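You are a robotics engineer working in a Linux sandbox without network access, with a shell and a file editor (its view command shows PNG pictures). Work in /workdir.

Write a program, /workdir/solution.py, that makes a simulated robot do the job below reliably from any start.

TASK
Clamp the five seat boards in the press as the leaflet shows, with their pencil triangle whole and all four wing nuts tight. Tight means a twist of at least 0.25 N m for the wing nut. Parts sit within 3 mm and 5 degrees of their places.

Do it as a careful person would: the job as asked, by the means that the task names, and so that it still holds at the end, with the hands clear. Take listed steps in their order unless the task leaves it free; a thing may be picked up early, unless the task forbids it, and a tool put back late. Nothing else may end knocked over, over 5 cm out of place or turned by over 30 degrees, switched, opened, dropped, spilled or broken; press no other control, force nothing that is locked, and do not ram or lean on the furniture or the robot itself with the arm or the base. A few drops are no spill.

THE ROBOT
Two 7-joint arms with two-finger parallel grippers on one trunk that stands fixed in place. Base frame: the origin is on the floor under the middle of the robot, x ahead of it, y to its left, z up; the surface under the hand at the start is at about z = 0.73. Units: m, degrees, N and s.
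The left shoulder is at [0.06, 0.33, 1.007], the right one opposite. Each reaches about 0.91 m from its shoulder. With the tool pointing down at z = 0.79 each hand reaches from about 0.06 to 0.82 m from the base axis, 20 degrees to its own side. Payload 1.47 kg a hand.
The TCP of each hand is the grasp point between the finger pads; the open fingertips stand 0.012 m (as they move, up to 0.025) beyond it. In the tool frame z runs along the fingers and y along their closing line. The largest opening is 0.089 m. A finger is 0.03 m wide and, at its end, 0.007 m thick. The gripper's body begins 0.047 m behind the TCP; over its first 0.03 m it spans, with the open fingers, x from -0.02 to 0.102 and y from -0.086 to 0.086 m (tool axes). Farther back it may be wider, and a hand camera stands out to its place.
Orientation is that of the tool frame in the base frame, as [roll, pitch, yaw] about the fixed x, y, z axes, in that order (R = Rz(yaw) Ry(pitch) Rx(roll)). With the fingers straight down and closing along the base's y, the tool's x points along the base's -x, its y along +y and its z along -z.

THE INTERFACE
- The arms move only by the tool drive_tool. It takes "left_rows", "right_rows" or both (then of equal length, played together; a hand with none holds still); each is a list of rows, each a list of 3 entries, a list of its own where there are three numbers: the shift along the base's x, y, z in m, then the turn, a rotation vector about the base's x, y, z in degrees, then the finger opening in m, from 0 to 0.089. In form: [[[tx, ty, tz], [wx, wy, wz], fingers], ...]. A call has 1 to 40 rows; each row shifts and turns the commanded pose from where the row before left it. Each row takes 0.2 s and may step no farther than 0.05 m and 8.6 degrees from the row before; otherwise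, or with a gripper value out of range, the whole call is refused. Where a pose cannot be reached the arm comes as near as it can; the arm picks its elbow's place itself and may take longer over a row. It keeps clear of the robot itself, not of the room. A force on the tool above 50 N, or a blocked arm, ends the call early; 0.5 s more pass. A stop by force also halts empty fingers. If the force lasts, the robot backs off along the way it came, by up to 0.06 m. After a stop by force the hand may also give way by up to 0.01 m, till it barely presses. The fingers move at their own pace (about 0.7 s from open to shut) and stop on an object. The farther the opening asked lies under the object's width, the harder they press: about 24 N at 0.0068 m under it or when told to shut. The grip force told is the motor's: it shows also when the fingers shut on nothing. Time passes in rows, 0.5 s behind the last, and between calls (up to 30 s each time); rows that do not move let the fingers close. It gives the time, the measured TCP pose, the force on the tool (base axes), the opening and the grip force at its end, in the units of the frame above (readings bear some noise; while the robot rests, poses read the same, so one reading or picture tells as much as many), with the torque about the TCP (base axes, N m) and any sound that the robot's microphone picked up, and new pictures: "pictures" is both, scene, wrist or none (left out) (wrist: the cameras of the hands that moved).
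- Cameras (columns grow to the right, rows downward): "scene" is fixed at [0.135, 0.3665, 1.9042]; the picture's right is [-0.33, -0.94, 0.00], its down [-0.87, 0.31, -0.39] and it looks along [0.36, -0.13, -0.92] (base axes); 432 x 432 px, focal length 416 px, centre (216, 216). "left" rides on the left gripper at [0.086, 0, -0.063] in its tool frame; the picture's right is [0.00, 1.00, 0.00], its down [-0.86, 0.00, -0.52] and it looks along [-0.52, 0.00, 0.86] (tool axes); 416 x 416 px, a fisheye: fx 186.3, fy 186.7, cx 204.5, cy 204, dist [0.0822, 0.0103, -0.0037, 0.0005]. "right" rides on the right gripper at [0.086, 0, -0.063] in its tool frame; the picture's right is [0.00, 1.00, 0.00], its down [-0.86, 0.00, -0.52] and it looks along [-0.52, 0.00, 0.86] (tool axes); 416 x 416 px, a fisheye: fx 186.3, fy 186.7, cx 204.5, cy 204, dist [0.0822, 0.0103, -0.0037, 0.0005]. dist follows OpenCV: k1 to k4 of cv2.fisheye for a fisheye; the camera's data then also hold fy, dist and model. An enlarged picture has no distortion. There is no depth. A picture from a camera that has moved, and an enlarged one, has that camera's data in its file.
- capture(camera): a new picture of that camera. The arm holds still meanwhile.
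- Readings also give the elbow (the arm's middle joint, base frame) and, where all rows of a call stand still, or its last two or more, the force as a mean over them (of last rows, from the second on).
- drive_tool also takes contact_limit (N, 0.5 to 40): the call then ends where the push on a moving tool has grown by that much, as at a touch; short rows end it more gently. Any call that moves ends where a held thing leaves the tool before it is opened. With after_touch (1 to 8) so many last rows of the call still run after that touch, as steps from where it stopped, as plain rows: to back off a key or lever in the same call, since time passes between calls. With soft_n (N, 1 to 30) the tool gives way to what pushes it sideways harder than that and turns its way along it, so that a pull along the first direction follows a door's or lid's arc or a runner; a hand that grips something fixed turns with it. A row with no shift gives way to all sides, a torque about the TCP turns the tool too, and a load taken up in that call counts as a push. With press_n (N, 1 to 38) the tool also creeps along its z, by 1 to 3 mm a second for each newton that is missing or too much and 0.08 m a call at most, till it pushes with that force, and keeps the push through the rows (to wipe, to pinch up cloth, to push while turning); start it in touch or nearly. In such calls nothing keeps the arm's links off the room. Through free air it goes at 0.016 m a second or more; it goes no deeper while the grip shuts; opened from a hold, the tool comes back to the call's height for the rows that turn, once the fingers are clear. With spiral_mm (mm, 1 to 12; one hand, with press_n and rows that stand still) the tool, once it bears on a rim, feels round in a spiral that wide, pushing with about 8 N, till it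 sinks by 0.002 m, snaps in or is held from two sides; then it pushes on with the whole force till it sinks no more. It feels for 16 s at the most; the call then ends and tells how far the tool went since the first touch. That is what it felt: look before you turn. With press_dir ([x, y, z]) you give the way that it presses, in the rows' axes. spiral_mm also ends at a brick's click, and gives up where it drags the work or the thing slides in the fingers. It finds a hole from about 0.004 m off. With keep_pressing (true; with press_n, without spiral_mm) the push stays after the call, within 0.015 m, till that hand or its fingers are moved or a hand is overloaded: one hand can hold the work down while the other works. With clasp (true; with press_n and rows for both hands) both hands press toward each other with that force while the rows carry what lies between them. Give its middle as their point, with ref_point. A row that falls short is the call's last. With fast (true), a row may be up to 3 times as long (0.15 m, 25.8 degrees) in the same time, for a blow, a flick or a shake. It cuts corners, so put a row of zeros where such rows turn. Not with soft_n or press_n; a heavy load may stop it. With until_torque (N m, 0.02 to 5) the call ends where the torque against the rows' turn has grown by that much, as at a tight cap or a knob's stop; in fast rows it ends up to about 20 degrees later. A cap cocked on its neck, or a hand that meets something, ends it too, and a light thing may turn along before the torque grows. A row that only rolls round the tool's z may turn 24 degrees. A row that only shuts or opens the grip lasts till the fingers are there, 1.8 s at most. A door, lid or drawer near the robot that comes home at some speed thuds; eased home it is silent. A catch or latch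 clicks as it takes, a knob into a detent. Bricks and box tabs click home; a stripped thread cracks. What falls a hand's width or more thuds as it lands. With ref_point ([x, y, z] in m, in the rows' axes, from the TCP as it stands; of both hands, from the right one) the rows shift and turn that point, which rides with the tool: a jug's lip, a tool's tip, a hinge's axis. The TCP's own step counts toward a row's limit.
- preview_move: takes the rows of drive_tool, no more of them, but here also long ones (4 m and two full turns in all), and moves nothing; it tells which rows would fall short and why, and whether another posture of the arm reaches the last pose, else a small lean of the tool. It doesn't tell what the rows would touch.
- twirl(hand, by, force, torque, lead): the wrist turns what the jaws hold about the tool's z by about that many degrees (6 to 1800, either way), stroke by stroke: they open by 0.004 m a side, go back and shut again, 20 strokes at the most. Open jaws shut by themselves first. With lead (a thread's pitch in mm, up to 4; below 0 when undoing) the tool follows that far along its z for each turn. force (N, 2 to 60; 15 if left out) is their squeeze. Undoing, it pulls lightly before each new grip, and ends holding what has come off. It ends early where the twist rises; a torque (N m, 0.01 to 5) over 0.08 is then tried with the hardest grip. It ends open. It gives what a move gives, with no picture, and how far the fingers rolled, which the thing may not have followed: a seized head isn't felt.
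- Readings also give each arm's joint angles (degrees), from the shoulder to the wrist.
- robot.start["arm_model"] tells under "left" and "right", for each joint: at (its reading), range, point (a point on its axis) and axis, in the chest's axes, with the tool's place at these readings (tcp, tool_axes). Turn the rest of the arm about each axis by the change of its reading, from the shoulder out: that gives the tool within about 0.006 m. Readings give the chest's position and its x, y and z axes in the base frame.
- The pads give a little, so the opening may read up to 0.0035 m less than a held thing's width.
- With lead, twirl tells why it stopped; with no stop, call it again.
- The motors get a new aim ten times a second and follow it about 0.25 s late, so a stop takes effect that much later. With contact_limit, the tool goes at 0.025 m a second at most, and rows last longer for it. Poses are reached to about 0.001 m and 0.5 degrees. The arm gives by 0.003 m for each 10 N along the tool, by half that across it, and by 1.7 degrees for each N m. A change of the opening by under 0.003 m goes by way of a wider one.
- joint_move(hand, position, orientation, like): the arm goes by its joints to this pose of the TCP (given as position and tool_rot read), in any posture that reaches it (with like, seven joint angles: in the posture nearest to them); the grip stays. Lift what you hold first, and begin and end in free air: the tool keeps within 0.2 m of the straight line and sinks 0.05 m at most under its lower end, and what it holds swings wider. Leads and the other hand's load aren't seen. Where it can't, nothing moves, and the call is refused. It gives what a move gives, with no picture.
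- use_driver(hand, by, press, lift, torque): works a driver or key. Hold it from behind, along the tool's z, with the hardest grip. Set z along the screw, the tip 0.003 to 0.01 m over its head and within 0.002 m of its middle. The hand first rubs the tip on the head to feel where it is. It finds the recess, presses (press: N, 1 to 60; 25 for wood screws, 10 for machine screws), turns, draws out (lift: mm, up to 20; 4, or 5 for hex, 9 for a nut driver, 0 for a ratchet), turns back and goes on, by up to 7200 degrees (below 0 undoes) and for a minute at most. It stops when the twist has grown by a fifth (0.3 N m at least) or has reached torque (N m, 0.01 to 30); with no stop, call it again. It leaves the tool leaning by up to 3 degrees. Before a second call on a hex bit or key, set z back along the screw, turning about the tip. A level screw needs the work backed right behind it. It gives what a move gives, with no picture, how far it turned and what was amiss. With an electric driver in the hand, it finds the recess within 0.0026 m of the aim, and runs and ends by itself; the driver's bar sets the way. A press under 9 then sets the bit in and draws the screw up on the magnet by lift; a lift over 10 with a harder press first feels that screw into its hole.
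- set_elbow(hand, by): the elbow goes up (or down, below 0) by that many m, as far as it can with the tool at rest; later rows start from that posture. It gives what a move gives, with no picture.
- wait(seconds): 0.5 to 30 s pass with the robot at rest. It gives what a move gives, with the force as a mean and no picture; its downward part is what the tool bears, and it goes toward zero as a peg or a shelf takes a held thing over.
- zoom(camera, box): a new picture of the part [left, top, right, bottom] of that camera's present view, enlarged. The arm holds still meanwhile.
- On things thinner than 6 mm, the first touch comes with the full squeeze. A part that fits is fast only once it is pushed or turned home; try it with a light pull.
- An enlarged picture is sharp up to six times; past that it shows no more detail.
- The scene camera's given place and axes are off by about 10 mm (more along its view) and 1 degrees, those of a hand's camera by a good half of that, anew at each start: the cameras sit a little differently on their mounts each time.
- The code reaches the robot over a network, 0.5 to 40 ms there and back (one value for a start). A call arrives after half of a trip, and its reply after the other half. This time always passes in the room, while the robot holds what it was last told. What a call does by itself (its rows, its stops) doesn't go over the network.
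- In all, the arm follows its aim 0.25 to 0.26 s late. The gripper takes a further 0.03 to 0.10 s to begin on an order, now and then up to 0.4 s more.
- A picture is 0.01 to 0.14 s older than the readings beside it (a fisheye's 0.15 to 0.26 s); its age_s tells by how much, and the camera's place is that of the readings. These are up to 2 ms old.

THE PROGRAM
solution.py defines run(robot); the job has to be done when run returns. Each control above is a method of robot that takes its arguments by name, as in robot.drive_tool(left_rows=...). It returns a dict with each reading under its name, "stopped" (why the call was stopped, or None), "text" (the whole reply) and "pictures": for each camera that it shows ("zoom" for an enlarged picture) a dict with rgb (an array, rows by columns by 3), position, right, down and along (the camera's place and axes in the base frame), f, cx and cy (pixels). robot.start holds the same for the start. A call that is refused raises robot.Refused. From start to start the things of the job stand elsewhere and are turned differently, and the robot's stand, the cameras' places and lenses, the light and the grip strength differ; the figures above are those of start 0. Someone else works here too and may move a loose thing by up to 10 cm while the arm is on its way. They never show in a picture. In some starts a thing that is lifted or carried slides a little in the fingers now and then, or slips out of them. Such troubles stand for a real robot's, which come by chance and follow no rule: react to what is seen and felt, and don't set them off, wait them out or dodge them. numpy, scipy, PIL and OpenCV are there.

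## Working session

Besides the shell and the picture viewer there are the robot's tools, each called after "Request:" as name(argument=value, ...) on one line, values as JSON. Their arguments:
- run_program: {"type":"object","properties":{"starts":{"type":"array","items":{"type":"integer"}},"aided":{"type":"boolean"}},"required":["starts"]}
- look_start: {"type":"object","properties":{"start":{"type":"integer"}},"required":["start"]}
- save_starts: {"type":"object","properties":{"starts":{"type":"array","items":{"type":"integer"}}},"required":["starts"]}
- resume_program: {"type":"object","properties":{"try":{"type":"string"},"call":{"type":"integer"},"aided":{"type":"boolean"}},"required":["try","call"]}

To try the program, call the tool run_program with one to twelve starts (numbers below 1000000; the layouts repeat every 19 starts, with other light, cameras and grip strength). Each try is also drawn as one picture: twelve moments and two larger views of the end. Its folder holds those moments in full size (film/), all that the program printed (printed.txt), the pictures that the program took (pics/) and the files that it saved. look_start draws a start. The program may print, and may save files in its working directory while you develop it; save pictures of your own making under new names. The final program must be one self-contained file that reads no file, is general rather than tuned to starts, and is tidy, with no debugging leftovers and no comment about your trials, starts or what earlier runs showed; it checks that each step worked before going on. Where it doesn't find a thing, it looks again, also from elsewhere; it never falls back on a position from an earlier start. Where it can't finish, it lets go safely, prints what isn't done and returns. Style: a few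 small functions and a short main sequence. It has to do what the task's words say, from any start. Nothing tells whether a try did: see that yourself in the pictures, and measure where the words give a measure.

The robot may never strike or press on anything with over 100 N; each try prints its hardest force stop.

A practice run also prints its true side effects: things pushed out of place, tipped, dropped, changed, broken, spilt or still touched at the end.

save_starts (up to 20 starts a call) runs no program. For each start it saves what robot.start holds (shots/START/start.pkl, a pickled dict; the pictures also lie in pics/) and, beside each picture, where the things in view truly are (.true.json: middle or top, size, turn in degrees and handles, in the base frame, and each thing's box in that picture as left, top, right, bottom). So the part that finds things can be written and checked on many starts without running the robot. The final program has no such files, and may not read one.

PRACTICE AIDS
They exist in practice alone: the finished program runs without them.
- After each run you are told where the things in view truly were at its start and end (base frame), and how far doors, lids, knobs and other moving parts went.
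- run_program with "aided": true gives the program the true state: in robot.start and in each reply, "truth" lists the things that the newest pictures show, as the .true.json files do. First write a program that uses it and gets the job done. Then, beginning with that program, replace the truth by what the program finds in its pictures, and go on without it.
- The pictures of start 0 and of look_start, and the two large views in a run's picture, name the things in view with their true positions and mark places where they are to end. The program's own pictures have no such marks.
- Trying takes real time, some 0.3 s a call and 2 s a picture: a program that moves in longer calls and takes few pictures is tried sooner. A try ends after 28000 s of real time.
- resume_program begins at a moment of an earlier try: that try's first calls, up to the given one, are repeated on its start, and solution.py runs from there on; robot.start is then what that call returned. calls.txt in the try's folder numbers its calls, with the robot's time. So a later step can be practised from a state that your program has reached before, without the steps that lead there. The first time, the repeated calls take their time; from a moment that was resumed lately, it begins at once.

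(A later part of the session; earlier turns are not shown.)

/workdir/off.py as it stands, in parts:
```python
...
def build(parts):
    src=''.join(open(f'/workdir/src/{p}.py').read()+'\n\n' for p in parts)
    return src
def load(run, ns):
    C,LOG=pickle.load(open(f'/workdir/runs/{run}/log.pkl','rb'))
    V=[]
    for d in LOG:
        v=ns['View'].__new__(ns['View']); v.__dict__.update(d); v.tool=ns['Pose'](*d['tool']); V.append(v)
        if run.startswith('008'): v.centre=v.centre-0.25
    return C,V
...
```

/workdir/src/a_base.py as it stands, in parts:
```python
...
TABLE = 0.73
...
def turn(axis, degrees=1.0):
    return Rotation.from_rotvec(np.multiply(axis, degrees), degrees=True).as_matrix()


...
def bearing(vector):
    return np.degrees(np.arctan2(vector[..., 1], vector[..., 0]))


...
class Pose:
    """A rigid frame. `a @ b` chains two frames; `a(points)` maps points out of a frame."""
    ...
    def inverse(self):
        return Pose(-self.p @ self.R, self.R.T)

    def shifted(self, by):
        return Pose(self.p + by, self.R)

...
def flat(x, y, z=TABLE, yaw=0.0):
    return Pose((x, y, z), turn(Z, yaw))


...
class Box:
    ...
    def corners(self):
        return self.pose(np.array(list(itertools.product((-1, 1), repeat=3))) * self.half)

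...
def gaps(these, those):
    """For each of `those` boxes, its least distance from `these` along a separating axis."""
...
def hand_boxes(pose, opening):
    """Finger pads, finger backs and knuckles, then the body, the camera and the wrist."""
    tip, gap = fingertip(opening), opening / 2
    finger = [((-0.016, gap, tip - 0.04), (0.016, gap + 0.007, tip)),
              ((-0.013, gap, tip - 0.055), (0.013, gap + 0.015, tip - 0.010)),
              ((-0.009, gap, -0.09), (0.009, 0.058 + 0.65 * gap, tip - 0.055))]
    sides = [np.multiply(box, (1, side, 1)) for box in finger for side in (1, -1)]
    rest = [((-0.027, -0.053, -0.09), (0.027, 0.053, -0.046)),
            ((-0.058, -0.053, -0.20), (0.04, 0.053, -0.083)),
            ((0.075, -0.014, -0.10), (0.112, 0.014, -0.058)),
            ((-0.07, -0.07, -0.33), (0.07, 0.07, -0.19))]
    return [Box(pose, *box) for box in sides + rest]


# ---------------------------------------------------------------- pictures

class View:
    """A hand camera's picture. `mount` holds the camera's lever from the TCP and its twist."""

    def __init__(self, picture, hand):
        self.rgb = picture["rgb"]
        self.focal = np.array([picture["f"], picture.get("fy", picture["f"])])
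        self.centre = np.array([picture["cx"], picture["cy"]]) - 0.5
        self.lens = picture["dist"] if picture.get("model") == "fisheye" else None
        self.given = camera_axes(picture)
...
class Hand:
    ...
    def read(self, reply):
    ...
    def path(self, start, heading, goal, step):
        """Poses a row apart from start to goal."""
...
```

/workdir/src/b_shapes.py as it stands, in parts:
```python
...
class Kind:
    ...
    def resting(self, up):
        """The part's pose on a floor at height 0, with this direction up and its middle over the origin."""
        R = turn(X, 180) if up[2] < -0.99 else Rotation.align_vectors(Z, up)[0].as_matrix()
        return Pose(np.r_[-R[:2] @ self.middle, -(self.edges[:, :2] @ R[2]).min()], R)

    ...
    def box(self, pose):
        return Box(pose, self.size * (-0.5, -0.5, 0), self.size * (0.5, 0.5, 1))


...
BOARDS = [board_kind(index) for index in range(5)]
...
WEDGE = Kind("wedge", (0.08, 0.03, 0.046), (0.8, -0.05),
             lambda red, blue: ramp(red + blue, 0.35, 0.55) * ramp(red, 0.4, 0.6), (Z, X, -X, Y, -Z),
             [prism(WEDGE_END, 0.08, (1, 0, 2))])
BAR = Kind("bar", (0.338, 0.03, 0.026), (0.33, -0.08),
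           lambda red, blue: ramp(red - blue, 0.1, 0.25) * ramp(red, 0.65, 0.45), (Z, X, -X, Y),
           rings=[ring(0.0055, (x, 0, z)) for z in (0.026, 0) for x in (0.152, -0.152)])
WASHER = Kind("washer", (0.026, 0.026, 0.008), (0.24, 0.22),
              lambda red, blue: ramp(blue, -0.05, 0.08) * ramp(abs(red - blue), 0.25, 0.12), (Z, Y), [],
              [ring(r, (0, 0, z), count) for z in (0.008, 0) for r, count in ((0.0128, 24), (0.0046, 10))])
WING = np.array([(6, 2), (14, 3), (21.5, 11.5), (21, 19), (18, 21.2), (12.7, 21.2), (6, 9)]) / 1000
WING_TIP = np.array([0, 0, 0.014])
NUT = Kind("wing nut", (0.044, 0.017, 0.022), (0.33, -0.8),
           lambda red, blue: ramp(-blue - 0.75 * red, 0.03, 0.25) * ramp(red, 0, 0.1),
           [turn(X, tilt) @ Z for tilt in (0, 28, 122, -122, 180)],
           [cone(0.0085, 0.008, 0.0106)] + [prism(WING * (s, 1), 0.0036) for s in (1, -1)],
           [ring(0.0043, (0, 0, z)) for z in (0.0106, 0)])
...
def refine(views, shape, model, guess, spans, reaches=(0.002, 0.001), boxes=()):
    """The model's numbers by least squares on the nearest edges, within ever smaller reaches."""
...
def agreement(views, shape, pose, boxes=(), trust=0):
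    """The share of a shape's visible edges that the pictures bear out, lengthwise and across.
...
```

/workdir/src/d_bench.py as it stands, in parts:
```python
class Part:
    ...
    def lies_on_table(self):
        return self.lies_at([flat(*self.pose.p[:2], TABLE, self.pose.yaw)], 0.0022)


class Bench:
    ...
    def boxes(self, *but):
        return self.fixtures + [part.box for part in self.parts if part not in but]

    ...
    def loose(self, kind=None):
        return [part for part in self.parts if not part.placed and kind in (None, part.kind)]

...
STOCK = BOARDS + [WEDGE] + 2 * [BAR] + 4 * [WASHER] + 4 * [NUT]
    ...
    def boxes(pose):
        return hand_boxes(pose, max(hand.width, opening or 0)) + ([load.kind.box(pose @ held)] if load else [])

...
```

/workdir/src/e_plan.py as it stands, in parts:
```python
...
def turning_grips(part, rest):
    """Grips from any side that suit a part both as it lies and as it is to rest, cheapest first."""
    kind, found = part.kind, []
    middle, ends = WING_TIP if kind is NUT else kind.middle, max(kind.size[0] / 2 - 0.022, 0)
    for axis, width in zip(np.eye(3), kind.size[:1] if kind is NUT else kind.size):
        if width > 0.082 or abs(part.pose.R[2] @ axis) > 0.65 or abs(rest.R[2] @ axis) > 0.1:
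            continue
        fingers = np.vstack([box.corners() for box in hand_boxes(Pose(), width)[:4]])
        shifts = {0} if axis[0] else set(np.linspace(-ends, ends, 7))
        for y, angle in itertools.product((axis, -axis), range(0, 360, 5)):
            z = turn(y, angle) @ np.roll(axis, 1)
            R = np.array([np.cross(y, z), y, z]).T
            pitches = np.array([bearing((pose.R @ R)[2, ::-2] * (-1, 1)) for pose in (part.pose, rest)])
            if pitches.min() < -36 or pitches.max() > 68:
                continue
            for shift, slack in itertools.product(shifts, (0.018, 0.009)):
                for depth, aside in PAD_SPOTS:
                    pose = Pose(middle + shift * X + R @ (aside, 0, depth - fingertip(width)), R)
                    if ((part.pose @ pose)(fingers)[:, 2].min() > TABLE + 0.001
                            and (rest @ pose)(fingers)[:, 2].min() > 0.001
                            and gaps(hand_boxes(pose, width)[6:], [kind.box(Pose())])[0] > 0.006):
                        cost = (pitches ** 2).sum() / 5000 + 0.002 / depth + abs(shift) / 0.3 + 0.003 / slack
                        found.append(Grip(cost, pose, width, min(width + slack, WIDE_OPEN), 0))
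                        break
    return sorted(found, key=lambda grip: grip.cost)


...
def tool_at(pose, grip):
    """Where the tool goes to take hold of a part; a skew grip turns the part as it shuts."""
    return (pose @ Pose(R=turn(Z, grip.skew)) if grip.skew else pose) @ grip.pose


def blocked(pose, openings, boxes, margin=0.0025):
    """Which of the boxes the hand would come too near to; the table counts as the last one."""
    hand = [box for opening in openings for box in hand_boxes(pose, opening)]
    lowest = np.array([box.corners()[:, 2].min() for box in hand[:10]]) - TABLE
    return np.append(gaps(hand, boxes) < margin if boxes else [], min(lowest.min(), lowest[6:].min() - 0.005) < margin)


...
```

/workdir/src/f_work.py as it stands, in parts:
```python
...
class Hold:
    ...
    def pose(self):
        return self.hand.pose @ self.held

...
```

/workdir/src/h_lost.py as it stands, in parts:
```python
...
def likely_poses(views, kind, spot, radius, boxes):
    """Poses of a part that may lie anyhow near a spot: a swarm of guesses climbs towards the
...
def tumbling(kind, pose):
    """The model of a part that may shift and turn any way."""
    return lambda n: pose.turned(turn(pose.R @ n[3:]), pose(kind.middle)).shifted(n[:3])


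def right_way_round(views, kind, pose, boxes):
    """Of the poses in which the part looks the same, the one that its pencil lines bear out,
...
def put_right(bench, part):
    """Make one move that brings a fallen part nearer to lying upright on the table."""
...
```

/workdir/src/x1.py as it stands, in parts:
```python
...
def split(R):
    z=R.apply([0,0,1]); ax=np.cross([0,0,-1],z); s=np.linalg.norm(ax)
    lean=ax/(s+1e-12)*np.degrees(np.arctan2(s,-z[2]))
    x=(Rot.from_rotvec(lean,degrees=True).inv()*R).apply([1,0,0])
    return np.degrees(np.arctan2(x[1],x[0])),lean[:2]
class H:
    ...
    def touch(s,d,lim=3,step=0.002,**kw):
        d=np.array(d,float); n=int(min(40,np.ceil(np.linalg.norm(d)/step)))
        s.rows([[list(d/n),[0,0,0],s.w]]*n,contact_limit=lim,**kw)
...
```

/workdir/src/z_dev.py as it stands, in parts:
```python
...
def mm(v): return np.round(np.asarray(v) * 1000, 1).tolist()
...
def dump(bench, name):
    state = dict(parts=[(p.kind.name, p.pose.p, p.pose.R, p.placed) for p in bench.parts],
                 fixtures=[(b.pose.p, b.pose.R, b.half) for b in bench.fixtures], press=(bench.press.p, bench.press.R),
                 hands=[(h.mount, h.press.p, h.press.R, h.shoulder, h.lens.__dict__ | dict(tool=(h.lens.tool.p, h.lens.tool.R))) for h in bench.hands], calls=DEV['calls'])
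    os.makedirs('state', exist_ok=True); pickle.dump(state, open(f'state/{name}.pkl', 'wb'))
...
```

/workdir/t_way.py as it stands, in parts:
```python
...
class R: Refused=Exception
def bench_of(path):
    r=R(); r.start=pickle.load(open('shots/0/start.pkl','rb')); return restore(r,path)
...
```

```bash
cd /workdir && cat src/z_dev.py src/x_main.py src/x_probe.py t_way.py t_plan.py t_lost.py tr.sh lg.sh; ls runs | tail -8
```

```text
# ---- development hooks
import pickle, time, traceback, os
np.set_printoptions(precision=4, suppress=True, linewidth=200)
DEV = dict(calls=0, clock=0, truth={}, bench=None, views=[])
LOGF = open('log.txt', 'w'); JOINTS = open('joints.txt', 'w')
def log(*a):
    print(f"[{DEV['calls']} {DEV['clock']:.0f}s]", *a, file=LOGF, flush=True)
class Spy:
    def __init__(self, robot):
        self.r = robot; self.start = robot.start; self.Refused = robot.Refused
    def __getattr__(self, name):
        f = getattr(self.r, name)
        def call(**k):
            out = f(**k); DEV['calls'] += 1; DEV['clock'] = out.get('clock', DEV['clock'])
            T = out.get('truth')
            if T: DEV['last'] = T['things'] if isinstance(T, dict) else T
            if out.get('stopped'): log('   stop:', out['stopped'][:90].replace('the force on the tool changed by as much as was asked', 'touch'))
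            if name in ('drive_tool', 'joint_move'):
                h = k.get('hand') or ('left' if 'left_rows' in k else 'right')
                print(DEV['calls'], h, out[h + '_position'], out[h + '_tool_rot'], out[h + '_joint angles'], out[h + '_width'], file=JOINTS, flush=True)
                for line in out['text'].split('\n'):
                    if 'out of reach' in line or 'sound' in line or 'heard' in line: log('   NOTE', line[:200])
            for key in out:
                if 'sound' in key and out[key]: log('   sound:', out[key])
            return out
        return call
def mm(v): return np.round(np.asarray(v) * 1000, 1).tolist()
def show(p): return f"{mm(p.p)} yaw {p.yaw:.1f} tilt {np.degrees(np.arccos(min(1, abs(p.R[2, 2])))):.1f}"
def drawn(v, shape, pose, boxes=()):
    im = v.rgb.copy()
    e = pose(shape.edges(pose.inverse()(v.eye))); e = e[v.sees(e, boxes).all(1)]
    for a, b in v.project(e):
        cv2.line(im, tuple(((a * .75 + b * .25) * 16).astype(int)), tuple(((a * .25 + b * .75) * 16).astype(int)), (255, 0, 255), 1, cv2.LINE_AA, 4)
    return im
def save_fit(tag, views, kind, pose, score, boxes=()):
    os.makedirs('fits', exist_ok=True)
    im = np.hstack([drawn(v, kind.shape, pose, boxes) for v in views])
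    cv2.imwrite(f"fits/{DEV['calls']:04d}_{tag}_{kind.name.replace(' ', '')}_{score:.2f}.jpg", im[..., ::-1])
def hook(name, after):
    f = globals()[name]
    def g(*a, **k):
        out = f(*a, **k); after(out, *a, **k); return out
    globals()[name] = g
def _located(out, views, kind, model, spans, boxes=(), trust=0):
    DEV['views'].append((DEV['calls'], views, kind, out, boxes))
hook('locate', _located)
def flush_fit(tag):
    if DEV['views']:
        c, views, kind, out, boxes = max([v for v in DEV['views'] if v[2] is DEV['views'][-1][2]], key=lambda v: v[3][1])
        save_fit(tag, views, kind, *out, boxes); DEV['views'].clear()
        return f'{kind.name} {out[1]:.2f} {show(out[0])}'
hook('examine', lambda out, bench, hand, kind, pose: log('examine', flush_fit('ex')))
hook('sighted', lambda out, bench, hand, part, *a, **k: log('sighted', out, flush_fit('si')))
hook('calibrate', lambda out, bench, hand, press: log('calibrate', hand.name, round(out, 2), show(hand.press), mm(hand.mount)))
hook('survey', lambda out, bench, hand, spot, heading=0: log('survey', hand.name, spot, heading, len(bench.parts)))
def dump(bench, name):
    state = dict(parts=[(p.kind.name, p.pose.p, p.pose.R, p.placed) for p in bench.parts],
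                 fixtures=[(b.pose.p, b.pose.R, b.half) for b in bench.fixtures], press=(bench.press.p, bench.press.R),
                 hands=[(h.mount, h.press.p, h.press.R, h.shoulder, h.lens.__dict__ | dict(tool=(h.lens.tool.p, h.lens.tool.R))) for h in bench.hands], calls=DEV['calls'])
    os.makedirs('state', exist_ok=True); pickle.dump(state, open(f'state/{name}.pkl', 'wb'))
def desc(p):
    g = p.grip
    return f"{p.part.kind.name} {p.hand.name} pitch {np.degrees(np.arcsin(g.pose.R[2,0])):.0f} at {mm(g.pose.p)} open {g.opening:.3f} skew {g.skew} from {show(p.part.pose)}"
def restore(robot, path):
    s = pickle.load(open(path, 'rb')); start = dict(robot.start)
    first = pickle.load(open('/workdir/shots/0/start.pkl', 'rb'))
    start['arm_model'] = first['arm_model']; start['pictures'] = first['pictures']; start.setdefault('chest position', first['chest position'])
    spy = Spy(robot); spy.start = start
    b = Bench(spy); DEV['calls'] = s['calls']; b.press = Pose(*s['press'])
    b.fixtures = [Box(Pose(p, R), -h, h) for p, R, h in s['fixtures']]
    kinds = {k.name: k for k in STOCK}
    for n, p, R, placed in s['parts']:
        b.parts.append(Part(kinds[n], Pose(p, R))); b.parts[-1].placed = placed
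    for h, (m, p, R, sh, lens) in zip(b.hands, s['hands']):
        h.mount, h.press, h.shoulder = m, Pose(p, R), sh
        h.lens.__dict__.update(lens); h.lens.tool = Pose(*lens['tool']); h.opening = min(h.width, WIDE_OPEN)
    return b
START = int(os.getcwd().split('start')[-1].split('/')[0]) if 'start' in os.getcwd() else 0
RNG = np.random.default_rng(START)
_drive = Hand.drive
def dropping_drive(self, poses, openings=None, **options):
    hold = DEV['bench'].hold
    if hold and not hasattr(hold, 'fate'):
        hold.fate = RNG.random() < DEV.get('rate', {}).get(hold.part.kind.name.split()[0], 0) and DEV.get('budget', 0) > 0
    if hold and hold.fate and self.opening == 0 and len(poses) > 12 and not options:
        k = max(3, int(RNG.uniform(0.5, 1.0) * len(poses))); hold.fate = False; DEV['budget'] -= 1
        w = self.width + 0.005
        _drive(self, poses[:k + 1], [0] * (k - 1) + [w] * 2)
        _drive(self, [self.pose] * 3, [0] * 3)
        self.stopped = 'the held thing left the tool (forced)'; log('FORCED DROP', show(hold.pose))
        return False
    return _drive(self, poses, openings, **options)
Hand.drive = dropping_drive
_part_at = part_at
def part_at(bench, kind, goals):
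    part = _part_at(bench, kind, goals)
    if not part:
        k = sum(p.placed for p in bench.parts); dump(bench, f'step{k}'); log('STEP', k, kind.name)
    return part


def run(robot):
    bench = DEV['bench'] = Bench(Spy(robot))
    if START >= 1000 and START < 2000:
        DEV.update(budget=7, rate=dict(board=0.2, wedge=0.5, bar=0.4, washer=0.3, wing=0.4))
    try:
        get_bearings(bench)
        find_parts(bench, STOCK, surveys())
        for attempt in range(25):
            try:
                if attempt:
                    recover(bench)
                assemble(bench)
                break
            except Trouble as e:
                log('TROUBLE', e, '@', ' '.join(f.name for f in traceback.extract_tb(e.__traceback__)[1:]))
                dump(bench, f"t{DEV['calls']}")
                print('T', sum(p.placed for p in bench.parts), str(e).replace('the ', '')[-32:], end='; ')
                DEV.setdefault('troubles', []).append(str(e))
                if DEV['troubles'][-5:] == [str(e)] * 5: return
        else:
            return
        dump(bench, 'end')
        for hand in bench.hands: park(bench, hand)
        print('done', DEV['clock'])
    except Exception as e:
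        log(traceback.format_exc()); print('ERR', e)
def truth(hand, names=('nut', 'bar', 'washer')):
    hand.capture()
    return [(t['name'][-3:], mm(t['centre']), t['yaw'], t['tilt']) for t in DEV['last'] if any(n in t['name'] for n in names) and t['centre'][2] > 0.77]


def spanner(hand, nut, heading, spare=0.008):
    arm = hand.arm_bearing(nut.p)
    for lean in range(0, 30, 2):
        R = tool_axes(heading, turn(Z, arm) @ (0, -lean, 0))
        pose = Pose(nut.p + (0.0168 + 0.0085 * np.tan(np.radians(lean))) * Z - (fingertip(0.01) - 0.004) * R[:, 2], R)
        if hand.stretch(pose) < ARM_SPAN - spare:
            break
    return pose


def rolls(pose, degrees):
    return [pose @ Pose(R=turn(Z, angle)) for angle in np.linspace(0, degrees, int(abs(degrees) / 23) + 2)[1:]]


def spin(bench, hand, nut, degrees):
    arm = hand.arm_bearing(nut.pose.p)
    hand.fingers(0.058)
    while degrees > 1:
        start = spanner(hand, nut.pose, arm + 30 + wrap(nut.pose.yaw - arm - 30, 180))
        stroke = min(degrees, 180, wrap(nut.pose.yaw - arm - 30, 180) + 120)
        if np.linalg.norm(turn_between(hand.pose.R, start.R)) > 5:
            hand.move(start)
        forth = rolls(start, stroke + 14)
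        back = rolls(forth[-1], -194) if degrees - stroke > 1 else []
        poses = [start] * 2 + forth + forth[-1:] * 3 + back + back[-1:]
        openings = [0.058] + [0.011] * (len(forth) + 3) + [0.058] * 40
        t = DEV['clock']
        hand.drive(poses, openings)
        nut.pose, degrees = screwed(nut.pose, nut.pose.p, stroke), degrees - stroke
        log('   spun', round(stroke), round(DEV['clock'] - t, 1), 'model', mm(nut.pose.p), round(nut.pose.yaw), hand.joints, hand.force, mm(hand.pose.p - start.p), round(heading_and_lean(start.R)[1] @ heading_and_lean(start.R)[1]) ** .5)


def clamp(bench, hand, nut):
    arm = hand.arm_bearing(nut.pose.p)
    start = spanner(hand, nut.pose, arm + 20 + wrap(nut.pose.yaw - arm - 20, 180), 0.03)
    if np.linalg.norm(hand.pose.p - start.p) > 0.02:
        bench.use(hand)
        travel(bench, hand, start.shifted(0.02 * Z), 0.058)
    hand.opening = 0.058
    hand.move(start)
    hand.settle(start)
    hand.fingers(0)
    log('   clamp', hand.width, hand.force, hand.torque)


def run(robot):
    bench = restore(robot, '/workdir/runs/016_start3/state/step12.pkl')
    DEV['settle'] = True
    try:
        nuts = []
        for stud in STUDS[::-1]:
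            hand, nut = start_nut(bench, stud)
            log('truth', truth(hand, ('nut',)), 'model', show(nut.pose))
            spin(bench, hand, nut, 1800)
            log('truth', truth(hand, ('nut',)), 'model', show(nut.pose))
            hand.shift(0.04 * Z)
            nuts.append((hand, nut))
            log('elbow', hand.joints)
            hand.read(hand.robot.set_elbow(hand=hand.name, by=0.2))
            log('elbow', hand.joints)
        dump(bench, 'spun')
        log('STEP spun', [h.name for h, n in nuts])
        for k in range(12):
            for hand, nut in nuts[:2]:
                clamp(bench, hand, nut)
                for _ in range(3):
                    nut.pose = screwed(nut.pose, nut.pose.p, wring(hand, nut.pose.p, 15, 3))
                    t = twist(hand, nut.pose.p)
                    if t > 0.5: break
                log('truth', truth(hand))
                hand.fingers(0.058); hand.shift(0.04 * Z)
            if t > 0.5: break
    except Exception as e:
        log(traceback.format_exc()); print('ERR', e)
from off import *
import types
exec(build(['a_base','b_shapes','c_map','d_bench','e_plan','f_work']))
src=open('src/z_dev.py').read(); exec(src.replace("open('log.txt', 'w')","open('/dev/null','w')").replace('joints.txt','/dev/null'))
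class R: Refused=Exception
def bench_of(path):
    r=R(); r.start=pickle.load(open('shots/0/start.pkl','rb')); return restore(r,path)
def plot(b,ways,out):
    im=np.full((500,750,3),255,np.uint8)
    px=lambda P:np.stack([(0.85-P[...,1])*500,(1.1-P[...,0])*500],-1).astype(np.int32)
    for box in b.boxes(): cv2.polylines(im,[cv2.convexHull(px(box.corners()))],True,(0,0,0))
    for kind,held,way in ways:
        for k,p in enumerate(way[::3]): 
            z=(p@held).p[2]-TABLE; cv2.polylines(im,[cv2.convexHull(px(kind.box(p@held).corners()))],True,(int(np.clip(z*2500,0,255)),0,255-int(np.clip(z*2500,0,255))))
    return im
if __name__=='__main__':
  ims=[]
  for run in ('012_start0','012_start12'):
    b=bench_of(f'runs/{run}/state/step0.pkl')
    for kind,goals in ((BOARDS[0],[b.press@flat(0,0.077,FLOOR)]),(BAR,[b.press@flat(0.075,0,STUD_TOP+0.02,y) for y in (90,-90)]),(WASHER,[b.press@flat(*STUDS[0],STUD_TOP+0.02,y) for y in range(0,360,30)])):
        plan=direct_plan(b,b.loose(kind),final_grips(b,kind,goals)); h=plan.hand
        h.pose=tool_at(plan.part.pose,plan.grip); h.width=plan.grip.width; h.opening=0; h.heading=h.arm_bearing(h.pose.p)+wrap(h.pose.yaw-h.arm_bearing(h.pose.p))
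        got=[]; h.move=lambda *g,step=0.045: got.extend(h.route(*g,step=step))
        t=time.time(); held=plan.grip.pose.inverse(); travel(b,h,plan.goal.shifted(0.04*Z*(kind in BOARDS))@plan.grip.pose,None,plan.part,held)
        print(kind.name,h.name,len(got),round(time.time()-t,1)); ims.append(plot(b,[(kind,held,got)],''))
  grid([ims[k] for k in (0,3,1,4,2,5)],2)
from off import *
exec(build(['a_base','b_shapes','c_map','d_bench','e_plan']))
class Fake:
    def __init__(s,n): s.start=pickle.load(open(f'shots/{n}/start.pkl','rb'))
W=pickle.load(open('worlds.pkl','rb'))
LF={4:(0.1856,-0.0027,0),7:(0.1856,0,0),11:(0.163,0.0225,-3.2),13:(0.1626,0.01,-1.1),16:(0.168,0.023,-4.5),17:(0.188,0,0),2:(0.18,0.005,0.9),6:(0.1665,-0.012,0.2),8:(0.185,0,0),14:(0.18,0.0195,2.4)}
def world(n):
    b=Bench(Fake(n)); w=W[n]; lf=LF.get(n,(0.175,0,0))
    b.set_up(flat(*w['press']),flat(w['press'][0]+lf[0],w['press'][1]+lf[1],yaw=lf[2]))
    for t in w['things']:
        S=t['size']; k={'wedge block':WEDGE,'clamping bar':BAR,'thick washer':WASHER,'wing nut':NUT}.get(t['name']) or BOARDS[BOARD_WIDTHS.index(S[0])]
        b.parts.append(Part(k,flat(*t['centre'][:2],yaw=t['yaw']+(90 if S[1]>S[0] else 0))))
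    return b
def places(b):
    P=b.press
    for i,k in enumerate(BOARDS):
        y=0.125-sum(BOARD_WIDTHS[:i])-BOARD_WIDTHS[i]/2
        yield k,[P@flat(0,y-(0.016 if i==4 else 0.024),FLOOR)],P@flat(0,y,FLOOR)
    yield WEDGE,[P@flat(0,-0.11,FLOOR,a) for a in(0,180)],None
    for x in(0.075,-0.075): yield BAR,[P@flat(x,0,0.04,a) for a in(90,-90)],None
    for k,z in((WASHER,0.066),(NUT,0.083)):
        for x,y in STUDS: yield k,[P@flat(x,y,z,a) for a in range(0,360,10)],None
def desc(p):
    g=p.grip; return f"{p.hand.name[0]}{np.degrees(np.arcsin(g.pose.R[2,0])):.0f}"+(f"s{g.pose.p[0]*1000:.0f}" if p.part.kind.size[0]>0.1 else '')+(f"k{g.skew}" if g.skew else '')+('w' if g.width>0.06 else '')
if __name__=='__main__':
  for n in map(int,sys.argv[1:]):
    b=world(n); out=[]; t0=time.time()
    for k,goals,end in places(b):
        F=final_grips(b,k,goals); s=k.name[:2]+k.name[-1]+':'
        if not F: out.append(s+'NOFINAL'); continue
        p=direct_plan(b,b.loose(k),F)
        if not p:
            for part in sorted(b.loose(k),key=lambda q:min(np.linalg.norm(q.pose.p-h.shoulder) for h in b.hands)):
                r=relay_plan(b,part,F)
                if r: break
            if r: s+=desc(r)+'>'; part.pose=r.goal; p=direct_plan(b,b.loose(k),F)
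        if p: s+=desc(p); part=p.part; part.pose=end or p.goal
        else: s+=f"**{part.pose.p[:2].round(2)}r{min(np.linalg.norm((part.pose.p-h.shoulder)[:2]) for h in b.hands):.3f}y{part.pose.yaw:.0f}"; part.pose=end or goals[0]
        part.placed=True; out.append(s)
    print(n,f'{time.time()-t0:.0f}s',' '.join(out),flush=True)
from t_way import *
exec(build(['h_lost']))
NAME={'wedge':'wedge block','bar':'clamping bar','washer':'thick washer','wing nut':'wing nut'}
def case(f):
    d=pickle.load(open(f,'rb')); b=bench_of(f.split('drops')[0]+f"state/{d['state']}.pkl")
    V=[]
    for e in d['views']:
        v=View.__new__(View); v.__dict__.update(e); v.tool=Pose(*e['tool']); V.append(v)
    kind={k.name:k for k in STOCK}[d['kind']]; near=Pose(*d['near'])
    T=[t for t in d['truth'] if t['name']==NAME.get(d['kind'],'seat board') and (kind not in BOARDS or abs(min(t['size'][:2])-kind.size[1])<.001)]
    return b,V,kind,near,min(T,key=lambda t:np.linalg.norm(np.array(t['centre'])-near.p))
if __name__=='__main__':
  files=sorted(glob.glob('runs/02*/drops/*.pkl')); ims=[]
  sel=[int(a) for a in sys.argv[1:]] or range(len(files))
  for n in sel:
    b,V,kind,near,t=case(files[n]); t0=time.time(); spot=np.array([*near.p[:2],TABLE+.02]); boxes=b.boxes()
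    L=likely_poses(V[1::2],kind,spot,0.09,boxes); t1=time.time()-t0; out=[]
    for pose,s in L:
        m=tumbling(kind,pose); spans=np.r_[[.005]*3,np.minimum(0.3/kind.size[[1,0,0]],15)]
        p=m(refine(V[1::2],kind.shape,m,np.zeros(6),spans,(0.003,0.002,0.0012),boxes))
        out.append((agreement(V[1::2],kind.shape,p,boxes),s,p))
    a,s,p=max(out,key=lambda o:o[0]*o[1])
    print(n,kind.name,f'{t1:.0f}s sc {s:.2f} ag {a:.2f} err',mm(p(kind.middle)-t['centre']),'tilt',round(np.degrees(np.arccos(p.R[2,2]))),t.get('tilt'),'|',[(round(o[1],2).item(),round(o[0],2).item(),int(1000*np.linalg.norm(o[2](kind.middle)-t['centre']))) for o in out],flush=True)
    ims+=[drawn(v,kind.shape,p) for v in V[1::2]]
  grid(ims,6,size=210)
#!/bin/bash
# tr.sh run nBefore : lines before each TROUBLE
grep -v -E "examine|UNWIND|   ->" runs/$1/log.txt | grep -B${2:-5} -E "TROUBLE|Error|Trouble:" | sed 's/ tilt 0.0//g; s/stopped in row \([0-9]*\) ([a-z]* hand): /r\1 /; s/; the commanded.*//; s/\(TROUBLE[^[]*\)\[.*/\1/' | cut -c1-${3:-190}
#!/bin/bash
# lg.sh run_start fromstep tail
sed -n "/STEP $2 /,\$p" runs/$1/log.txt | grep -v -E "examine|survey" | sed 's/ tilt 0.0//g; s/stopped in row \([0-9]*\) ([a-z]* hand): /r\1 /; s/; the commanded.*//; s/the torque.*/torque/' | cut -c1-${4:-150} | tail -n $3
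020_start34
020_start46
021_start19
021_start23
021_start34
021_start35
021_start6
021_start8
```

```bash
cd /workdir && cat off.py mk.sh && cat > t_turn.py <<'EOF'
from t_way import *
exec(build(['g_steps','h_lost']))
def log(*a): pass
def relay(bench, plan):
    g=plan.grip; a=tool_at(plan.part.pose,g); e=plan.goal@g.pose
    pit=lambda p: round(float(np.degrees(np.arccos(-p.R[2,2]))))
    OUT.append(f"{plan.part.kind.name[:3]}{plan.part.rest}:{plan.hand.name[0]}{pit(a)}>{pit(e)}w{g.width*1000:.0f}")
    plan.part.pose=plan.goal
    plan.part.pose=flat(*plan.goal.p[:2],0,0).shifted(0*Z)@Pose(R=plan.goal.R).shifted((plan.goal.p[2])*Z) 
    if plan.part.rest==0: plan.part.pose=flat(*plan.goal.p[:2],TABLE,plan.goal.yaw)
def drag(bench, part, hand, pose, pull):
    OUT.append(f'drag{np.linalg.norm(pull)*1000:.0f}'); part.pose=part.pose.shifted(pull)
rng=np.random.default_rng(int(sys.argv[1]))
for kind,ups in ((NUT,[turn(X,t)@Z for t in (28,122,-122,180)]),(WEDGE,[X,Y,-Z]),(WASHER,[Y]),(BOARDS[2],[-Z,Y]),(BAR,[Y])):
  if len(sys.argv)>2 and kind.name[:3] not in sys.argv[2:]: continue
  for up in ups:
    b=bench_of('runs/021_start6/state/step%d.pkl'%({NUT:12,WEDGE:5,WASHER:8,BAR:6}.get(kind,2)))
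    part=b.loose(kind)[0]
    for _ in range(1000):
        part.pose=flat(rng.uniform(.35,.75),rng.uniform(-.35,.5),TABLE,rng.uniform(0,360))@kind.resting(up)
        if gaps([part.box],b.boxes(part)).min()>0.002: break
    OUT=[]; t=time.time(); p0=part.pose.p.copy()
    try:
        for k in range(8):
            if part.lies_on_table(): break
            put_right(b,part)
    except Trouble as e: OUT.append('FAIL')
    print(kind.name,up.round(2),p0[:2].round(2),' '.join(OUT),f'{time.time()-t:.0f}s',flush=True)
EOF
timeout 550 python t_turn.py 1
```

```text
import pickle, sys, glob, time
import numpy as np, cv2
from PIL import Image
np.set_printoptions(precision=4, suppress=True, linewidth=160)
def build(parts):
    src=''.join(open(f'/workdir/src/{p}.py').read()+'\n\n' for p in parts)
    return src
def load(run, ns):
    C,LOG=pickle.load(open(f'/workdir/runs/{run}/log.pkl','rb'))
    V=[]
    for d in LOG:
        v=ns['View'].__new__(ns['View']); v.__dict__.update(d); v.tool=ns['Pose'](*d['tool']); V.append(v)
        if run.startswith('008'): v.centre=v.centre-0.25
    return C,V
def grid(ims,cols,out='m.png',size=None):
    if size: ims=[cv2.resize(i,(size,size),interpolation=cv2.INTER_AREA) for i in ims]
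    h=max(i.shape[0] for i in ims); w=max(i.shape[1] for i in ims)
    M=np.zeros((h*((len(ims)+cols-1)//cols),w*cols,3),np.uint8)
    for k,i in enumerate(ims):
        if i.ndim==2: i=np.dstack([i]*3)
        M[(k//cols)*h:(k//cols)*h+i.shape[0],(k%cols)*w:(k%cols)*w+i.shape[1]]=i
    Image.fromarray(M).save(out)
RUNS=[f'008_start{s}' for s in (4,7,11,13,16,17,21,25,27,33)]
#!/bin/bash
cd /workdir; : > solution.py
for p in "$@"; do cat src/$p.py >> solution.py; printf '\n\n' >> solution.py; done
python -c "import ast;ast.parse(open('/workdir/solution.py').read())" && wc -l solution.py
wing nut [ 0.   -0.47  0.88] [0.56 0.45] win1:l8>20w44 0sTraceback (most recent call last):
  File "/workdir/t_turn.py", line 26, in <module>
    put_right(b,part)
    ~~~~~~~~~^^^^^^^^
  File "<string>", line 448, in put_right
  File "<string>", line 1374, in bring_nearer
  File "<string>", line 1365, in relay
  File "<string>", line 1241, in take
  File "<string>", line 767, in use
  File "<string>", line 859, in park
  File "<string>", line 851, in travel
  File "<string>", line 303, in move
  File "<string>", line 295, in drive
  File "<string>", line 12, in __getattr__
AttributeError: 'R' object has no attribute 'drive_tool'
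```

```bash
cd /workdir && cat > t_all.py <<'EOF'
from off import *
def load_all(G):
    exec(build(['a_base','b_shapes','c_map','d_bench','e_plan','f_work','g_steps','h_lost']),G)
    src=open('/workdir/src/z_dev.py').read()
    exec(src.replace("open('log.txt', 'w')","open('/dev/null','w')").replace('joints.txt','/dev/null'),G)
    class R: Refused=Exception
    def bench_of(path):
        r=R(); r.start=pickle.load(open('/workdir/shots/0/start.pkl','rb')); return G['restore'](r,path)
    G['bench_of']=bench_of
EOF
sed -i '1,2d' t_turn.py && sed -i '1i from t_all import *\nload_all(globals())' t_turn.py && timeout 550 python t_turn.py 1
```

```text
wing nut [ 0.   -0.47  0.88] [0.56 0.45] win1:l8>20w44 0s
wing nut [ 0.   -0.85 -0.53] [ 0.73 -0.08] win2:r7>7w44 win2:r3>3w44 win2:r2>2w44 win2:r2>2w44 win2:r2>2w44 win2:r2>2w44 win2:r2>2w44 win2:r2>2w44 1s
wing nut [ 0.    0.85 -0.53] [ 0.68 -0.01] drag50 win3:l2>2w44 win3:l2>2w44 win3:l2>2w44 win3:l3>3w44 win3:l3>3w44 win3:l3>3w44 win3:l3>3w44 1s
wing nut [ 0. -0. -1.] [0.36 0.29] win4:l60>2w44 win2:l3>3w44 win2:l3>3w44 win2:l3>3w44 win2:l3>3w44 win2:l3>3w44 win2:l3>3w44 win2:l3>3w44 1s
wedge [1. 0. 0.] [0.47 0.34] wed1:l55>35w30 1s
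wedge [0. 1. 0.] [ 0.52 -0.25] wed3:l10>10w46 wed3:r35>55w80 1s
wedge [-0. -0. -1.] [0.46 0.06] wed4:l0>0w30 wed4:l30>60w30 wed1:l55>35w30 3s
washer [0. 1. 0.] [ 0.46 -0.21] was1:r65>25w26 0s
board 3 [-0. -0. -1.] [ 0.43 -0.28] boa5:r55>35w52 boa1:l60>30w52 1s
board 3 [0. 1. 0.] [ 0.47 -0.35] boa3:r55>35w20 boa1:r60>30w52 1s
bar [0. 1. 0.] [0.45 0.2 ] bar3:l25>65w26 bar1:r65>25w30 1s
```

```bash
cd /workdir && cat > t_dbg.py <<'EOF'
from t_all import *
load_all(globals())
b=bench_of('runs/021_start6/state/step12.pkl')
part=b.loose(NUT)[0]
for r in NUT.rests: print(mm(r.p), r.R[2].round(2))
for k in (2,4):
  part.pose=flat(.45,-.2,TABLE,30)@NUT.rests[k]
  for j in range(k):
    for drop in (0,.003,.006,.01):
        rest=NUT.rests[j].shifted(drop*Z); c=turning_grips(part,rest)
        print(k,j,drop,len(c),[(round(g.cost,2),[round(float(bearing((p.R@g.pose.R)[2,::-2]*(-1,1)))) for p in (part.pose,rest)],mm(g.pose.p)) for g in c[:3]])
EOF
python t_dbg.py
```

```text
[0.0, 0.0, -0.0] [0. 0. 1.]
[0.0, -5.2, 4.0] [-0.   -0.47  0.88]
[0.0, -9.3, 12.8] [-0.   -0.85 -0.53]
[0.0, 9.3, 12.8] [ 0.    0.85 -0.53]
[0.0, 0.0, 21.2] [ 0.  0. -1.]
2 0 0 0 []
2 0 0.003 0 []
2 0 0.006 0 []
2 0 0.01 0 []
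2 1 0 0 []
2 1 0.003 0 []
2 1 0.006 0 []
2 1 0.01 0 []
4 0 0 0 []
4 0 0.003 0 []
4 0 0.006 0 []
4 0 0.01 0 []
4 1 0 0 []
4 1 0.003 0 []
4 1 0.006 0 []
4 1 0.01 0 []
4 2 0 4 [(np.float64(1.55), [60, 2], [0.0, -11.5, -6.5]), (np.float64(1.69), [65, 7], [0.0, -13.2, -5.4]), (np.float64(1.72), [60, 2], [0.0, -11.5, -6.5])]
4 2 0.003 14 [(np.float64(1.17), [55, -3], [0.0, -8.0, -6.3]), (np.float64(1.24), [0, 58], [0.0, -12.0, -4.2]), (np.float64(1.29), [60, 2], [0.0, -9.7, -5.5])]
4 2 0.006 16 [(np.float64(1.17), [55, -3], [0.0, -8.0, -6.3]), (np.float64(1.24), [0, 58], [0.0, -9.0, -4.2]), (np.float64(1.27), [45, -13], [0.0, -5.8, -8.8])]
4 2 0.01 24 [(np.float64(1.17), [55, -3], [0.0, -8.0, -6.3]), (np.float64(1.18), [-35, 23], [0.0, -1.7, -9.4]), (np.float64(1.18), [35, -23], [0.0, -1.7, -9.4])]
4 3 0 4 [(np.float64(1.55), [60, 2], [0.0, 11.5, -6.5]), (np.float64(1.69), [65, 7], [0.0, 13.2, -5.4]), (np.float64(1.72), [60, 2], [0.0, 11.5, -6.5])]
4 3 0.003 16 [(np.float64(1.17), [55, -3], [0.0, 8.0, -6.3]), (np.float64(1.24), [0, 58], [0.0, 12.0, -4.2]), (np.float64(1.29), [60, 2], [0.0, 9.7, -5.5])]
4 3 0.006 18 [(np.float64(1.17), [55, -3], [0.0, 8.0, -6.3]), (np.float64(1.24), [0, 58], [0.0, 9.0, -4.2]), (np.float64(1.27), [45, -13], [0.0, 5.8, -8.8])]
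4 3 0.01 26 [(np.float64(1.17), [55, -3], [0.0, 8.0, -6.3]), (np.float64(1.18), [35, -23], [0.0, 1.7, -9.4]), (np.float64(1.18), [-35, 23], [0.0, 1.7, -9.4])]
```

```bash
cd /workdir && sed -i 's/^WING_TIP = np.array(\[0, 0, 0.014\])/WING_TIP = np.array([0, 0, 0.012])/; s/for tilt in (0, 28, 122, -122, 180)/for tilt in (0, 32, 122, -122, 180)/' src/b_shapes.py && python t_dbg.py | sed 's/np.float64//g' | head -13; timeout 500 python t_turn.py 2
```

```text
[0.0, 0.0, -0.0] [0. 0. 1.]
[0.0, -5.8, 4.5] [-0.   -0.53  0.85]
[0.0, -9.3, 12.8] [-0.   -0.85 -0.53]
[0.0, 9.3, 12.8] [ 0.    0.85 -0.53]
[0.0, 0.0, 21.2] [ 0.  0. -1.]
2 0 0 0 []
2 0 0.003 0 []
2 0 0.006 0 []
2 0 0.01 0 []
2 1 0 2 [((1.84), [67, -23], [0.0, -23.4, 13.7]), ((2.0), [67, -23], [0.0, -23.4, 13.7])]
2 1 0.003 4 [((1.76), [62, -28], [0.0, -23.5, 11.7]), ((1.84), [67, -23], [0.0, -23.4, 13.7]), ((1.93), [62, -28], [0.0, -23.5, 11.7])]
2 1 0.006 6 [((1.7), [57, -33], [0.0, -23.4, 9.7]), ((1.76), [62, -28], [0.0, -23.5, 11.7]), ((1.84), [67, -23], [0.0, -23.4, 13.7])]
2 1 0.01 6 [((1.7), [57, -33], [0.0, -23.4, 9.7]), ((1.76), [62, -28], [0.0, -23.5, 11.7]), ((1.84), [67, -23], [0.0, -23.4, 13.7])]
wing nut [ 0.   -0.47  0.88] [ 0.45 -0.1 ] win1:r13>15w44 0s
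wing nut [ 0.   -0.85 -0.53] [0.38 0.16] drag20 drag20 drag20 drag20 drag20 drag20 drag50 drag20 18s
wing nut [ 0.    0.85 -0.53] [ 0.42 -0.3 ] win3:r2>2w44 win3:r2>2w44 win3:r2>2w44 win3:r2>2w44 win3:r2>2w44 win3:r2>2w44 win3:r2>2w44 win3:r2>2w44 1s
wing nut [ 0. -0. -1.] [0.6  0.47] win4:l0>0w44 win4:r60>2w44 drag20 drag20 drag20 drag20 drag20 drag20 16s
wedge [1. 0. 0.] [ 0.49 -0.17] wed1:r55>35w30 1s
wedge [0. 1. 0.] [0.47 0.41] wed3:l55>35w80 0s
wedge [-0. -0. -1.] [ 0.63 -0.26] wed4:r20>20w80 wed4:l55>35w30 wed1:r35>55w30 3s
washer [0. 1. 0.] [0.43 0.4 ] was1:l0>0w26 was1:r65>25w26 1s
board 3 [-0. -0. -1.] [ 0.39 -0.32] boa5:r55>35w52 boa1:l60>30w52 1s
board 3 [0. 1. 0.] [ 0.42 -0.2 ] boa3:l35>55w20 boa1:l35>55w52 1s
bar [0. 1. 0.] [ 0.41 -0.33] bar3:r25>65w26 bar1:l65>25w30 1s
```

```bash
cd /workdir && python - <<'EOF'
import re
def sub(f,a,b,n=1):
    s=open(f).read(); assert s.count(a)>=1,(f,a); assert n==0 or s.count(a)==n,(f,a,s.count(a)); open(f,'w').write(s.replace(a,b))
sub('src/b_shapes.py','WING_TIP = np.array([0, 0, 0.012])','WING_TIP = np.array([0, 0, 0.0135])')
sub('src/a_base.py','''    return [Box(pose, *box) for box in sides + rest]
''','''    return [Box(pose, *box) for box in sides + rest]


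@functools.cache
def hand_corners(opening):
    return np.array([box.corners() for box in hand_boxes(Pose(), opening)])


def lowest_point(pose, opening):
    """How low the hand comes; its body counts as lower than it is, since it must never touch."""
    heights = pose(hand_corners(opening))[..., 2].min(1)
    return min(heights.min(), heights[6:].min() - 0.006)
''')
sub('src/e_plan.py','''        fingers = np.vstack([box.corners() for box in hand_boxes(Pose(), width)[:4]])
''','')
sub('src/e_plan.py','''                    if ((part.pose @ pose)(fingers)[:, 2].min() > TABLE + 0.001
                            and (rest @ pose)(fingers)[:, 2].min() > 0.001
''','''                    if (lowest_point(part.pose @ pose, width) > TABLE and lowest_point(rest @ pose, width) > 0
''')
sub('src/e_plan.py','''    """Which of the boxes the hand would come too near to; the table counts as the last one."""
    hand = [box for opening in openings for box in hand_boxes(pose, opening)]
    lowest = np.array([box.corners()[:, 2].min() for box in hand[:10]]) - TABLE
    return np.append(gaps(hand, boxes) < margin if boxes else [], min(lowest.min(), lowest[6:].min() - 0.005) < margin)
''','''    """Whether the hand would come too near to the table or to one of the boxes."""
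    if lowest_point(pose, openings[0]) < TABLE + margin - 0.001:
        return True
    hand = [box for opening in openings for box in hand_boxes(pose, opening)]
    return bool(boxes) and gaps(hand, boxes).min() < margin
''')
for f in ('src/d_bench.py','src/e_plan.py','src/f_work.py'):
    s=open(f).read(); s2=re.sub(r'(blocked\((?:[^()]|\((?:[^()]|\([^()]*\))*\))*\))\.any\(\)',r'\1',s); open(f,'w').write(s2)
EOF
grep -n "blocked(" src/[a-h]_*.py | cut -c1-200; python t_dbg.py | sed 's/np.float64//g' | sed -n 6,13p; timeout 500 python t_turn.py 2 win
```

```text
src/d_bench.py:174:        if hand.stretch(pose) < ARM_SPAN - 0.01 and not blocked(pose, [WIDE_OPEN], bench.boxes(), 0.012):
src/e_plan.py:90:def blocked(pose, openings, boxes, margin=0.0025):
src/e_plan.py:103:        if hand.reaches(pose) and not blocked(pose.shifted(0.002 * Z), [grip.width, grip.opening], boxes):
src/e_plan.py:116:        if not any(blocked(pose, [release_opening(kind, grip)], boxes) for pose in poses):
src/f_work.py:110:                if all(hand.reaches(way) and not blocked(way, [opening], boxes, 0.001) for way in ways):
2 0 0 0 []
2 0 0.003 0 []
2 0 0.006 0 []
2 0 0.01 0 []
2 1 0 2 [((1.76), [62, -28], [0.0, -23.5, 13.2]), ((1.93), [62, -28], [0.0, -23.5, 13.2])]
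2 1 0.003 4 [((1.7), [57, -33], [0.0, -23.4, 11.2]), ((1.76), [62, -28], [0.0, -23.5, 13.2]), ((1.87), [57, -33], [0.0, -23.4, 11.2])]
2 1 0.006 4 [((1.7), [57, -33], [0.0, -23.4, 11.2]), ((1.76), [62, -28], [0.0, -23.5, 13.2]), ((1.87), [57, -33], [0.0, -23.4, 11.2])]
2 1 0.01 6 [((1.7), [57, -33], [0.0, -23.4, 11.2]), ((1.71), [-32, 58], [0.0, -20.2, 1.5]), ((1.76), [62, -28], [0.0, -23.5, 13.2])]
wing nut [ 0.   -0.47  0.88] [ 0.45 -0.1 ] win1:r28>0w44 0s
wing nut [ 0.   -0.85 -0.53] [0.38 0.16] win2:l2>2w44 win2:l62>28w44 win1:r17>15w44 1s
wing nut [ 0.    0.85 -0.53] [ 0.42 -0.3 ] win3:r2>2w44 win3:r2>2w44 win3:r2>2w44 win3:r2>2w44 win3:r2>2w44 win3:r2>2w44 win3:r2>2w44 win3:r2>2w44 1s
wing nut [ 0. -0. -1.] [0.6  0.47] win4:l0>0w44 win4:r60>2w44 win2:l62>28w44 win1:r17>15w44 1s
```

```bash
cd /workdir && sed -i 's/for tilt in (0, 32, 122, -122, 180)/for tilt in (0, 32, 122, 180)/' src/b_shapes.py && cat > t_cases.py <<'EOF'
from t_all import *
load_all(globals())
import os
NAME={'wedge':'wedge block','bar':'clamping bar','washer':'thick washer','wing nut':'wing nut'}
def log(*a): pass
def case(f):
    d=pickle.load(open(f,'rb')); b=bench_of(f.split('drops')[0]+f"state/{d['state']}.pkl")
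    V=[]
    for e in d['views']:
        v=View.__new__(View); v.__dict__.update(e); v.tool=Pose(*e['tool']); V.append(v)
    kind={k.name:k for k in STOCK}[d['kind']]; near=Pose(*d['near'])
    T=[t for t in d['truth'] if t['name']==NAME.get(d['kind'],'seat board') and (kind not in BOARDS or abs(min(t['size'][:2])-kind.size[1])<.001)]
    return b,V,kind,near,min(T,key=lambda t:np.linalg.norm(np.array(t['centre'])-near.p))
def relay(bench, plan):
    g=plan.grip; a=tool_at(plan.part.pose,g); e=plan.goal@g.pose
    pit=lambda p: round(float(np.degrees(np.arccos(-p.R[2,2]))))
    OUT.append(f"{plan.part.kind.name[:3]}{plan.part.rest}:{plan.hand.name[0]}{pit(a)}>{pit(e)}w{g.width*1000:.0f}")
    plan.part.pose=plan.goal
    if plan.part.rest==0 or plan.part.kind is NUT and plan.part.rest==1: plan.part.pose=flat(*plan.goal.p[:2],TABLE,plan.goal.yaw)
def drag(bench, part, hand, pose, pull):
    OUT.append(f'drag{np.linalg.norm(pull)*1000:.0f}'); part.pose=part.pose.shifted(pull)
if __name__=='__main__':
  files=sorted(glob.glob('runs/02*/drops/*.pkl'))
  for n in [int(a) for a in sys.argv[1:]] or range(len(files)):
    b,V,kind,near,t=case(files[n]); V=V[1::2]; cache=f'/tmp/case{n}.pkl'; boxes=b.boxes()
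    if not os.path.exists(cache):
        spot=np.array([*near.p[:2],TABLE+.02]); out=[]
        for pose,s in likely_poses(V,kind,spot,0.1,boxes):
            m=tumbling(kind,pose); spans=np.r_[[.005]*3,np.minimum(0.3/kind.size[[1,0,0]],15)]
            p=m(refine(V,kind.shape,m,np.zeros(6),spans,(0.003,0.002,0.0012),boxes))
            out.append((agreement(V,kind.shape,p,boxes),s,p))
        a,s,p=max(out,key=lambda o:o[0]*o[1]); pickle.dump((a,s,p.p,p.R),open(cache,'wb'))
    a,s,p,R=pickle.load(open(cache,'rb'))
    part=Part(kind,right_way_round(V,kind,Pose(p,R),boxes)); b.parts.append(part)
    head=f"{n} {kind.name} s{s:.2f} a{a:.2f} e{np.linalg.norm(part.middle-t['centre'])*1000:.0f} at {mm(b.press.inverse()(part.middle))} tilt {np.degrees(np.arccos(part.pose.R[2,2])):.0f}/{t.get('tilt')}"
    OUT=[]; t0=time.time()
    try:
        for k in range(6):
            if part.lies_on_table(): break
            put_right(b,part)
    except Trouble as e: OUT.append('FAIL')
    print(head,' '.join(OUT),f'{time.time()-t0:.0f}s',flush=True)
EOF
(OMP_NUM_THREADS=1 timeout 560 python t_cases.py $(seq 0 14) > /tmp/c1.txt 2>&1 &  OMP_NUM_THREADS=1 timeout 560 python t_cases.py $(seq 15 29) > /tmp/c2.txt 2>&1; wait); cat /tmp/c1.txt /tmp/c2.txt
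```

```text
0 board 2 s0.78 a0.99 e1 at [-9.8, 322.5, 10.9] tilt 0/0  0s
1 board 3 s0.46 a0.97 e1 at [-164.1, -112.5, 15.0] tilt 3/2 boa0:r3>0w52 0s
2 board 4 s0.77 a0.96 e1 at [2.4, -56.0, 39.1] tilt 3/3 boa0:l3>0w40 0s
3 board 5 s0.79 a0.99 e1 at [-192.9, 33.5, 10.4] tilt 178/180 boa5:l55>35w44 boa1:r60>30w44 1s
4 wedge s0.74 a0.98 e1 at [-221.7, -178.3, 23.7] tilt 1/0  0s
5 bar s0.77 a0.96 e1 at [13.7, -70.3, 62.5] tilt 2/3 bar0:l2>0w30 0s
6 bar s0.80 a0.98 e1 at [-314.2, -100.7, 13.7] tilt 2/0  0s
7 washer s0.63 a0.76 e176 at [165.4, 170.7, 17.4] tilt 61/90 drag20 drag20 drag20 drag20 drag20 drag20 6s
8 washer s0.81 a1.00 e2 at [94.9, -204.8, 5.1] tilt 2/0  0s
9 washer s0.85 a1.00 e0 at [-145.9, -337.3, 4.2] tilt 1/0  0s
10 washer s0.65 a0.95 e1 at [-75.5, -152.5, 26.6] tilt 6/0 was0:r21>16w26 0s
11 wing nut s0.62 a0.85 e1 at [-72.9, 199.4, 7.5] tilt 122/122 drag20 win2:l3>2w44 win2:l62>28w44 1s
12 wing nut s0.41 a0.59 e2 at [42.8, -228.5, 12.1] tilt 179/180 win3:l9>10w44 win3:l0>0w44 win3:r60>2w44 win2:r2>2w44 win2:l62>28w44 3s
13 wing nut s0.55 a0.71 e1 at [-242.1, -117.6, 12.3] tilt 1/0  0s
14 wing nut s0.62 a0.79 e91 at [42.6, -229.1, 10.7] tilt 179/0 win3:l9>10w44 win3:l60>2w44 win2:l2>2w44 win2:l62>28w44 2s
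15 board 5 s0.64 a0.85 e1 at [-131.3, -28.9, 44.2] tilt 20/22 boa0:r20>0w44 0s
16 wedge s0.71 a0.98 e1 at [-241.6, -161.0, 24.1] tilt 0/0  0s
17 bar s0.81 a0.99 e1 at [46.4, -42.5, 54.1] tilt 0/0 bar0:l0>0w30 0s
18 bar s0.71 a1.00 e1 at [-312.5, -114.1, 13.2] tilt 3/0  0s
19 washer s0.83 a1.00 e2 at [30.8, -192.8, 5.6] tilt 2/0  0s
20 washer s0.89 a1.00 e61 at [-158.6, -204.0, 4.9] tilt 2/0  0s
21 wing nut s0.51 a0.77 e1 at [75.4, 151.8, 95.1] tilt 0/0 win0:l0>0w4 0s
22 wing nut s0.45 a0.79 e1 at [-23.8, -262.0, 12.1] tilt 1/0  0s
23 wing nut s0.52 a0.88 e107 at [-23.6, -262.2, 11.8] tilt 1/0  0s
24 wing nut s0.48 a0.80 e1 at [-142.8, -172.0, 11.9] tilt 1/0  0s
25 board 2 s0.78 a0.85 e0 at [10.7, 320.8, 10.3] tilt 0/0  0s
26 wing nut s0.59 a0.72 e1 at [-234.5, -167.5, 11.4] tilt 1/0  0s
27 wing nut s0.63 a0.80 e1 at [-178.2, -118.9, 12.2] tilt 1/0  0s
28 wing nut s0.61 a0.91 e1 at [-39.9, -363.7, 7.7] tilt 122/122 win2:r2>2w44 win2:r62>28w44 0s
29 board 2 s0.76 a0.95 e1 at [209.5, 298.7, 10.6] tilt 0/0  0s
```

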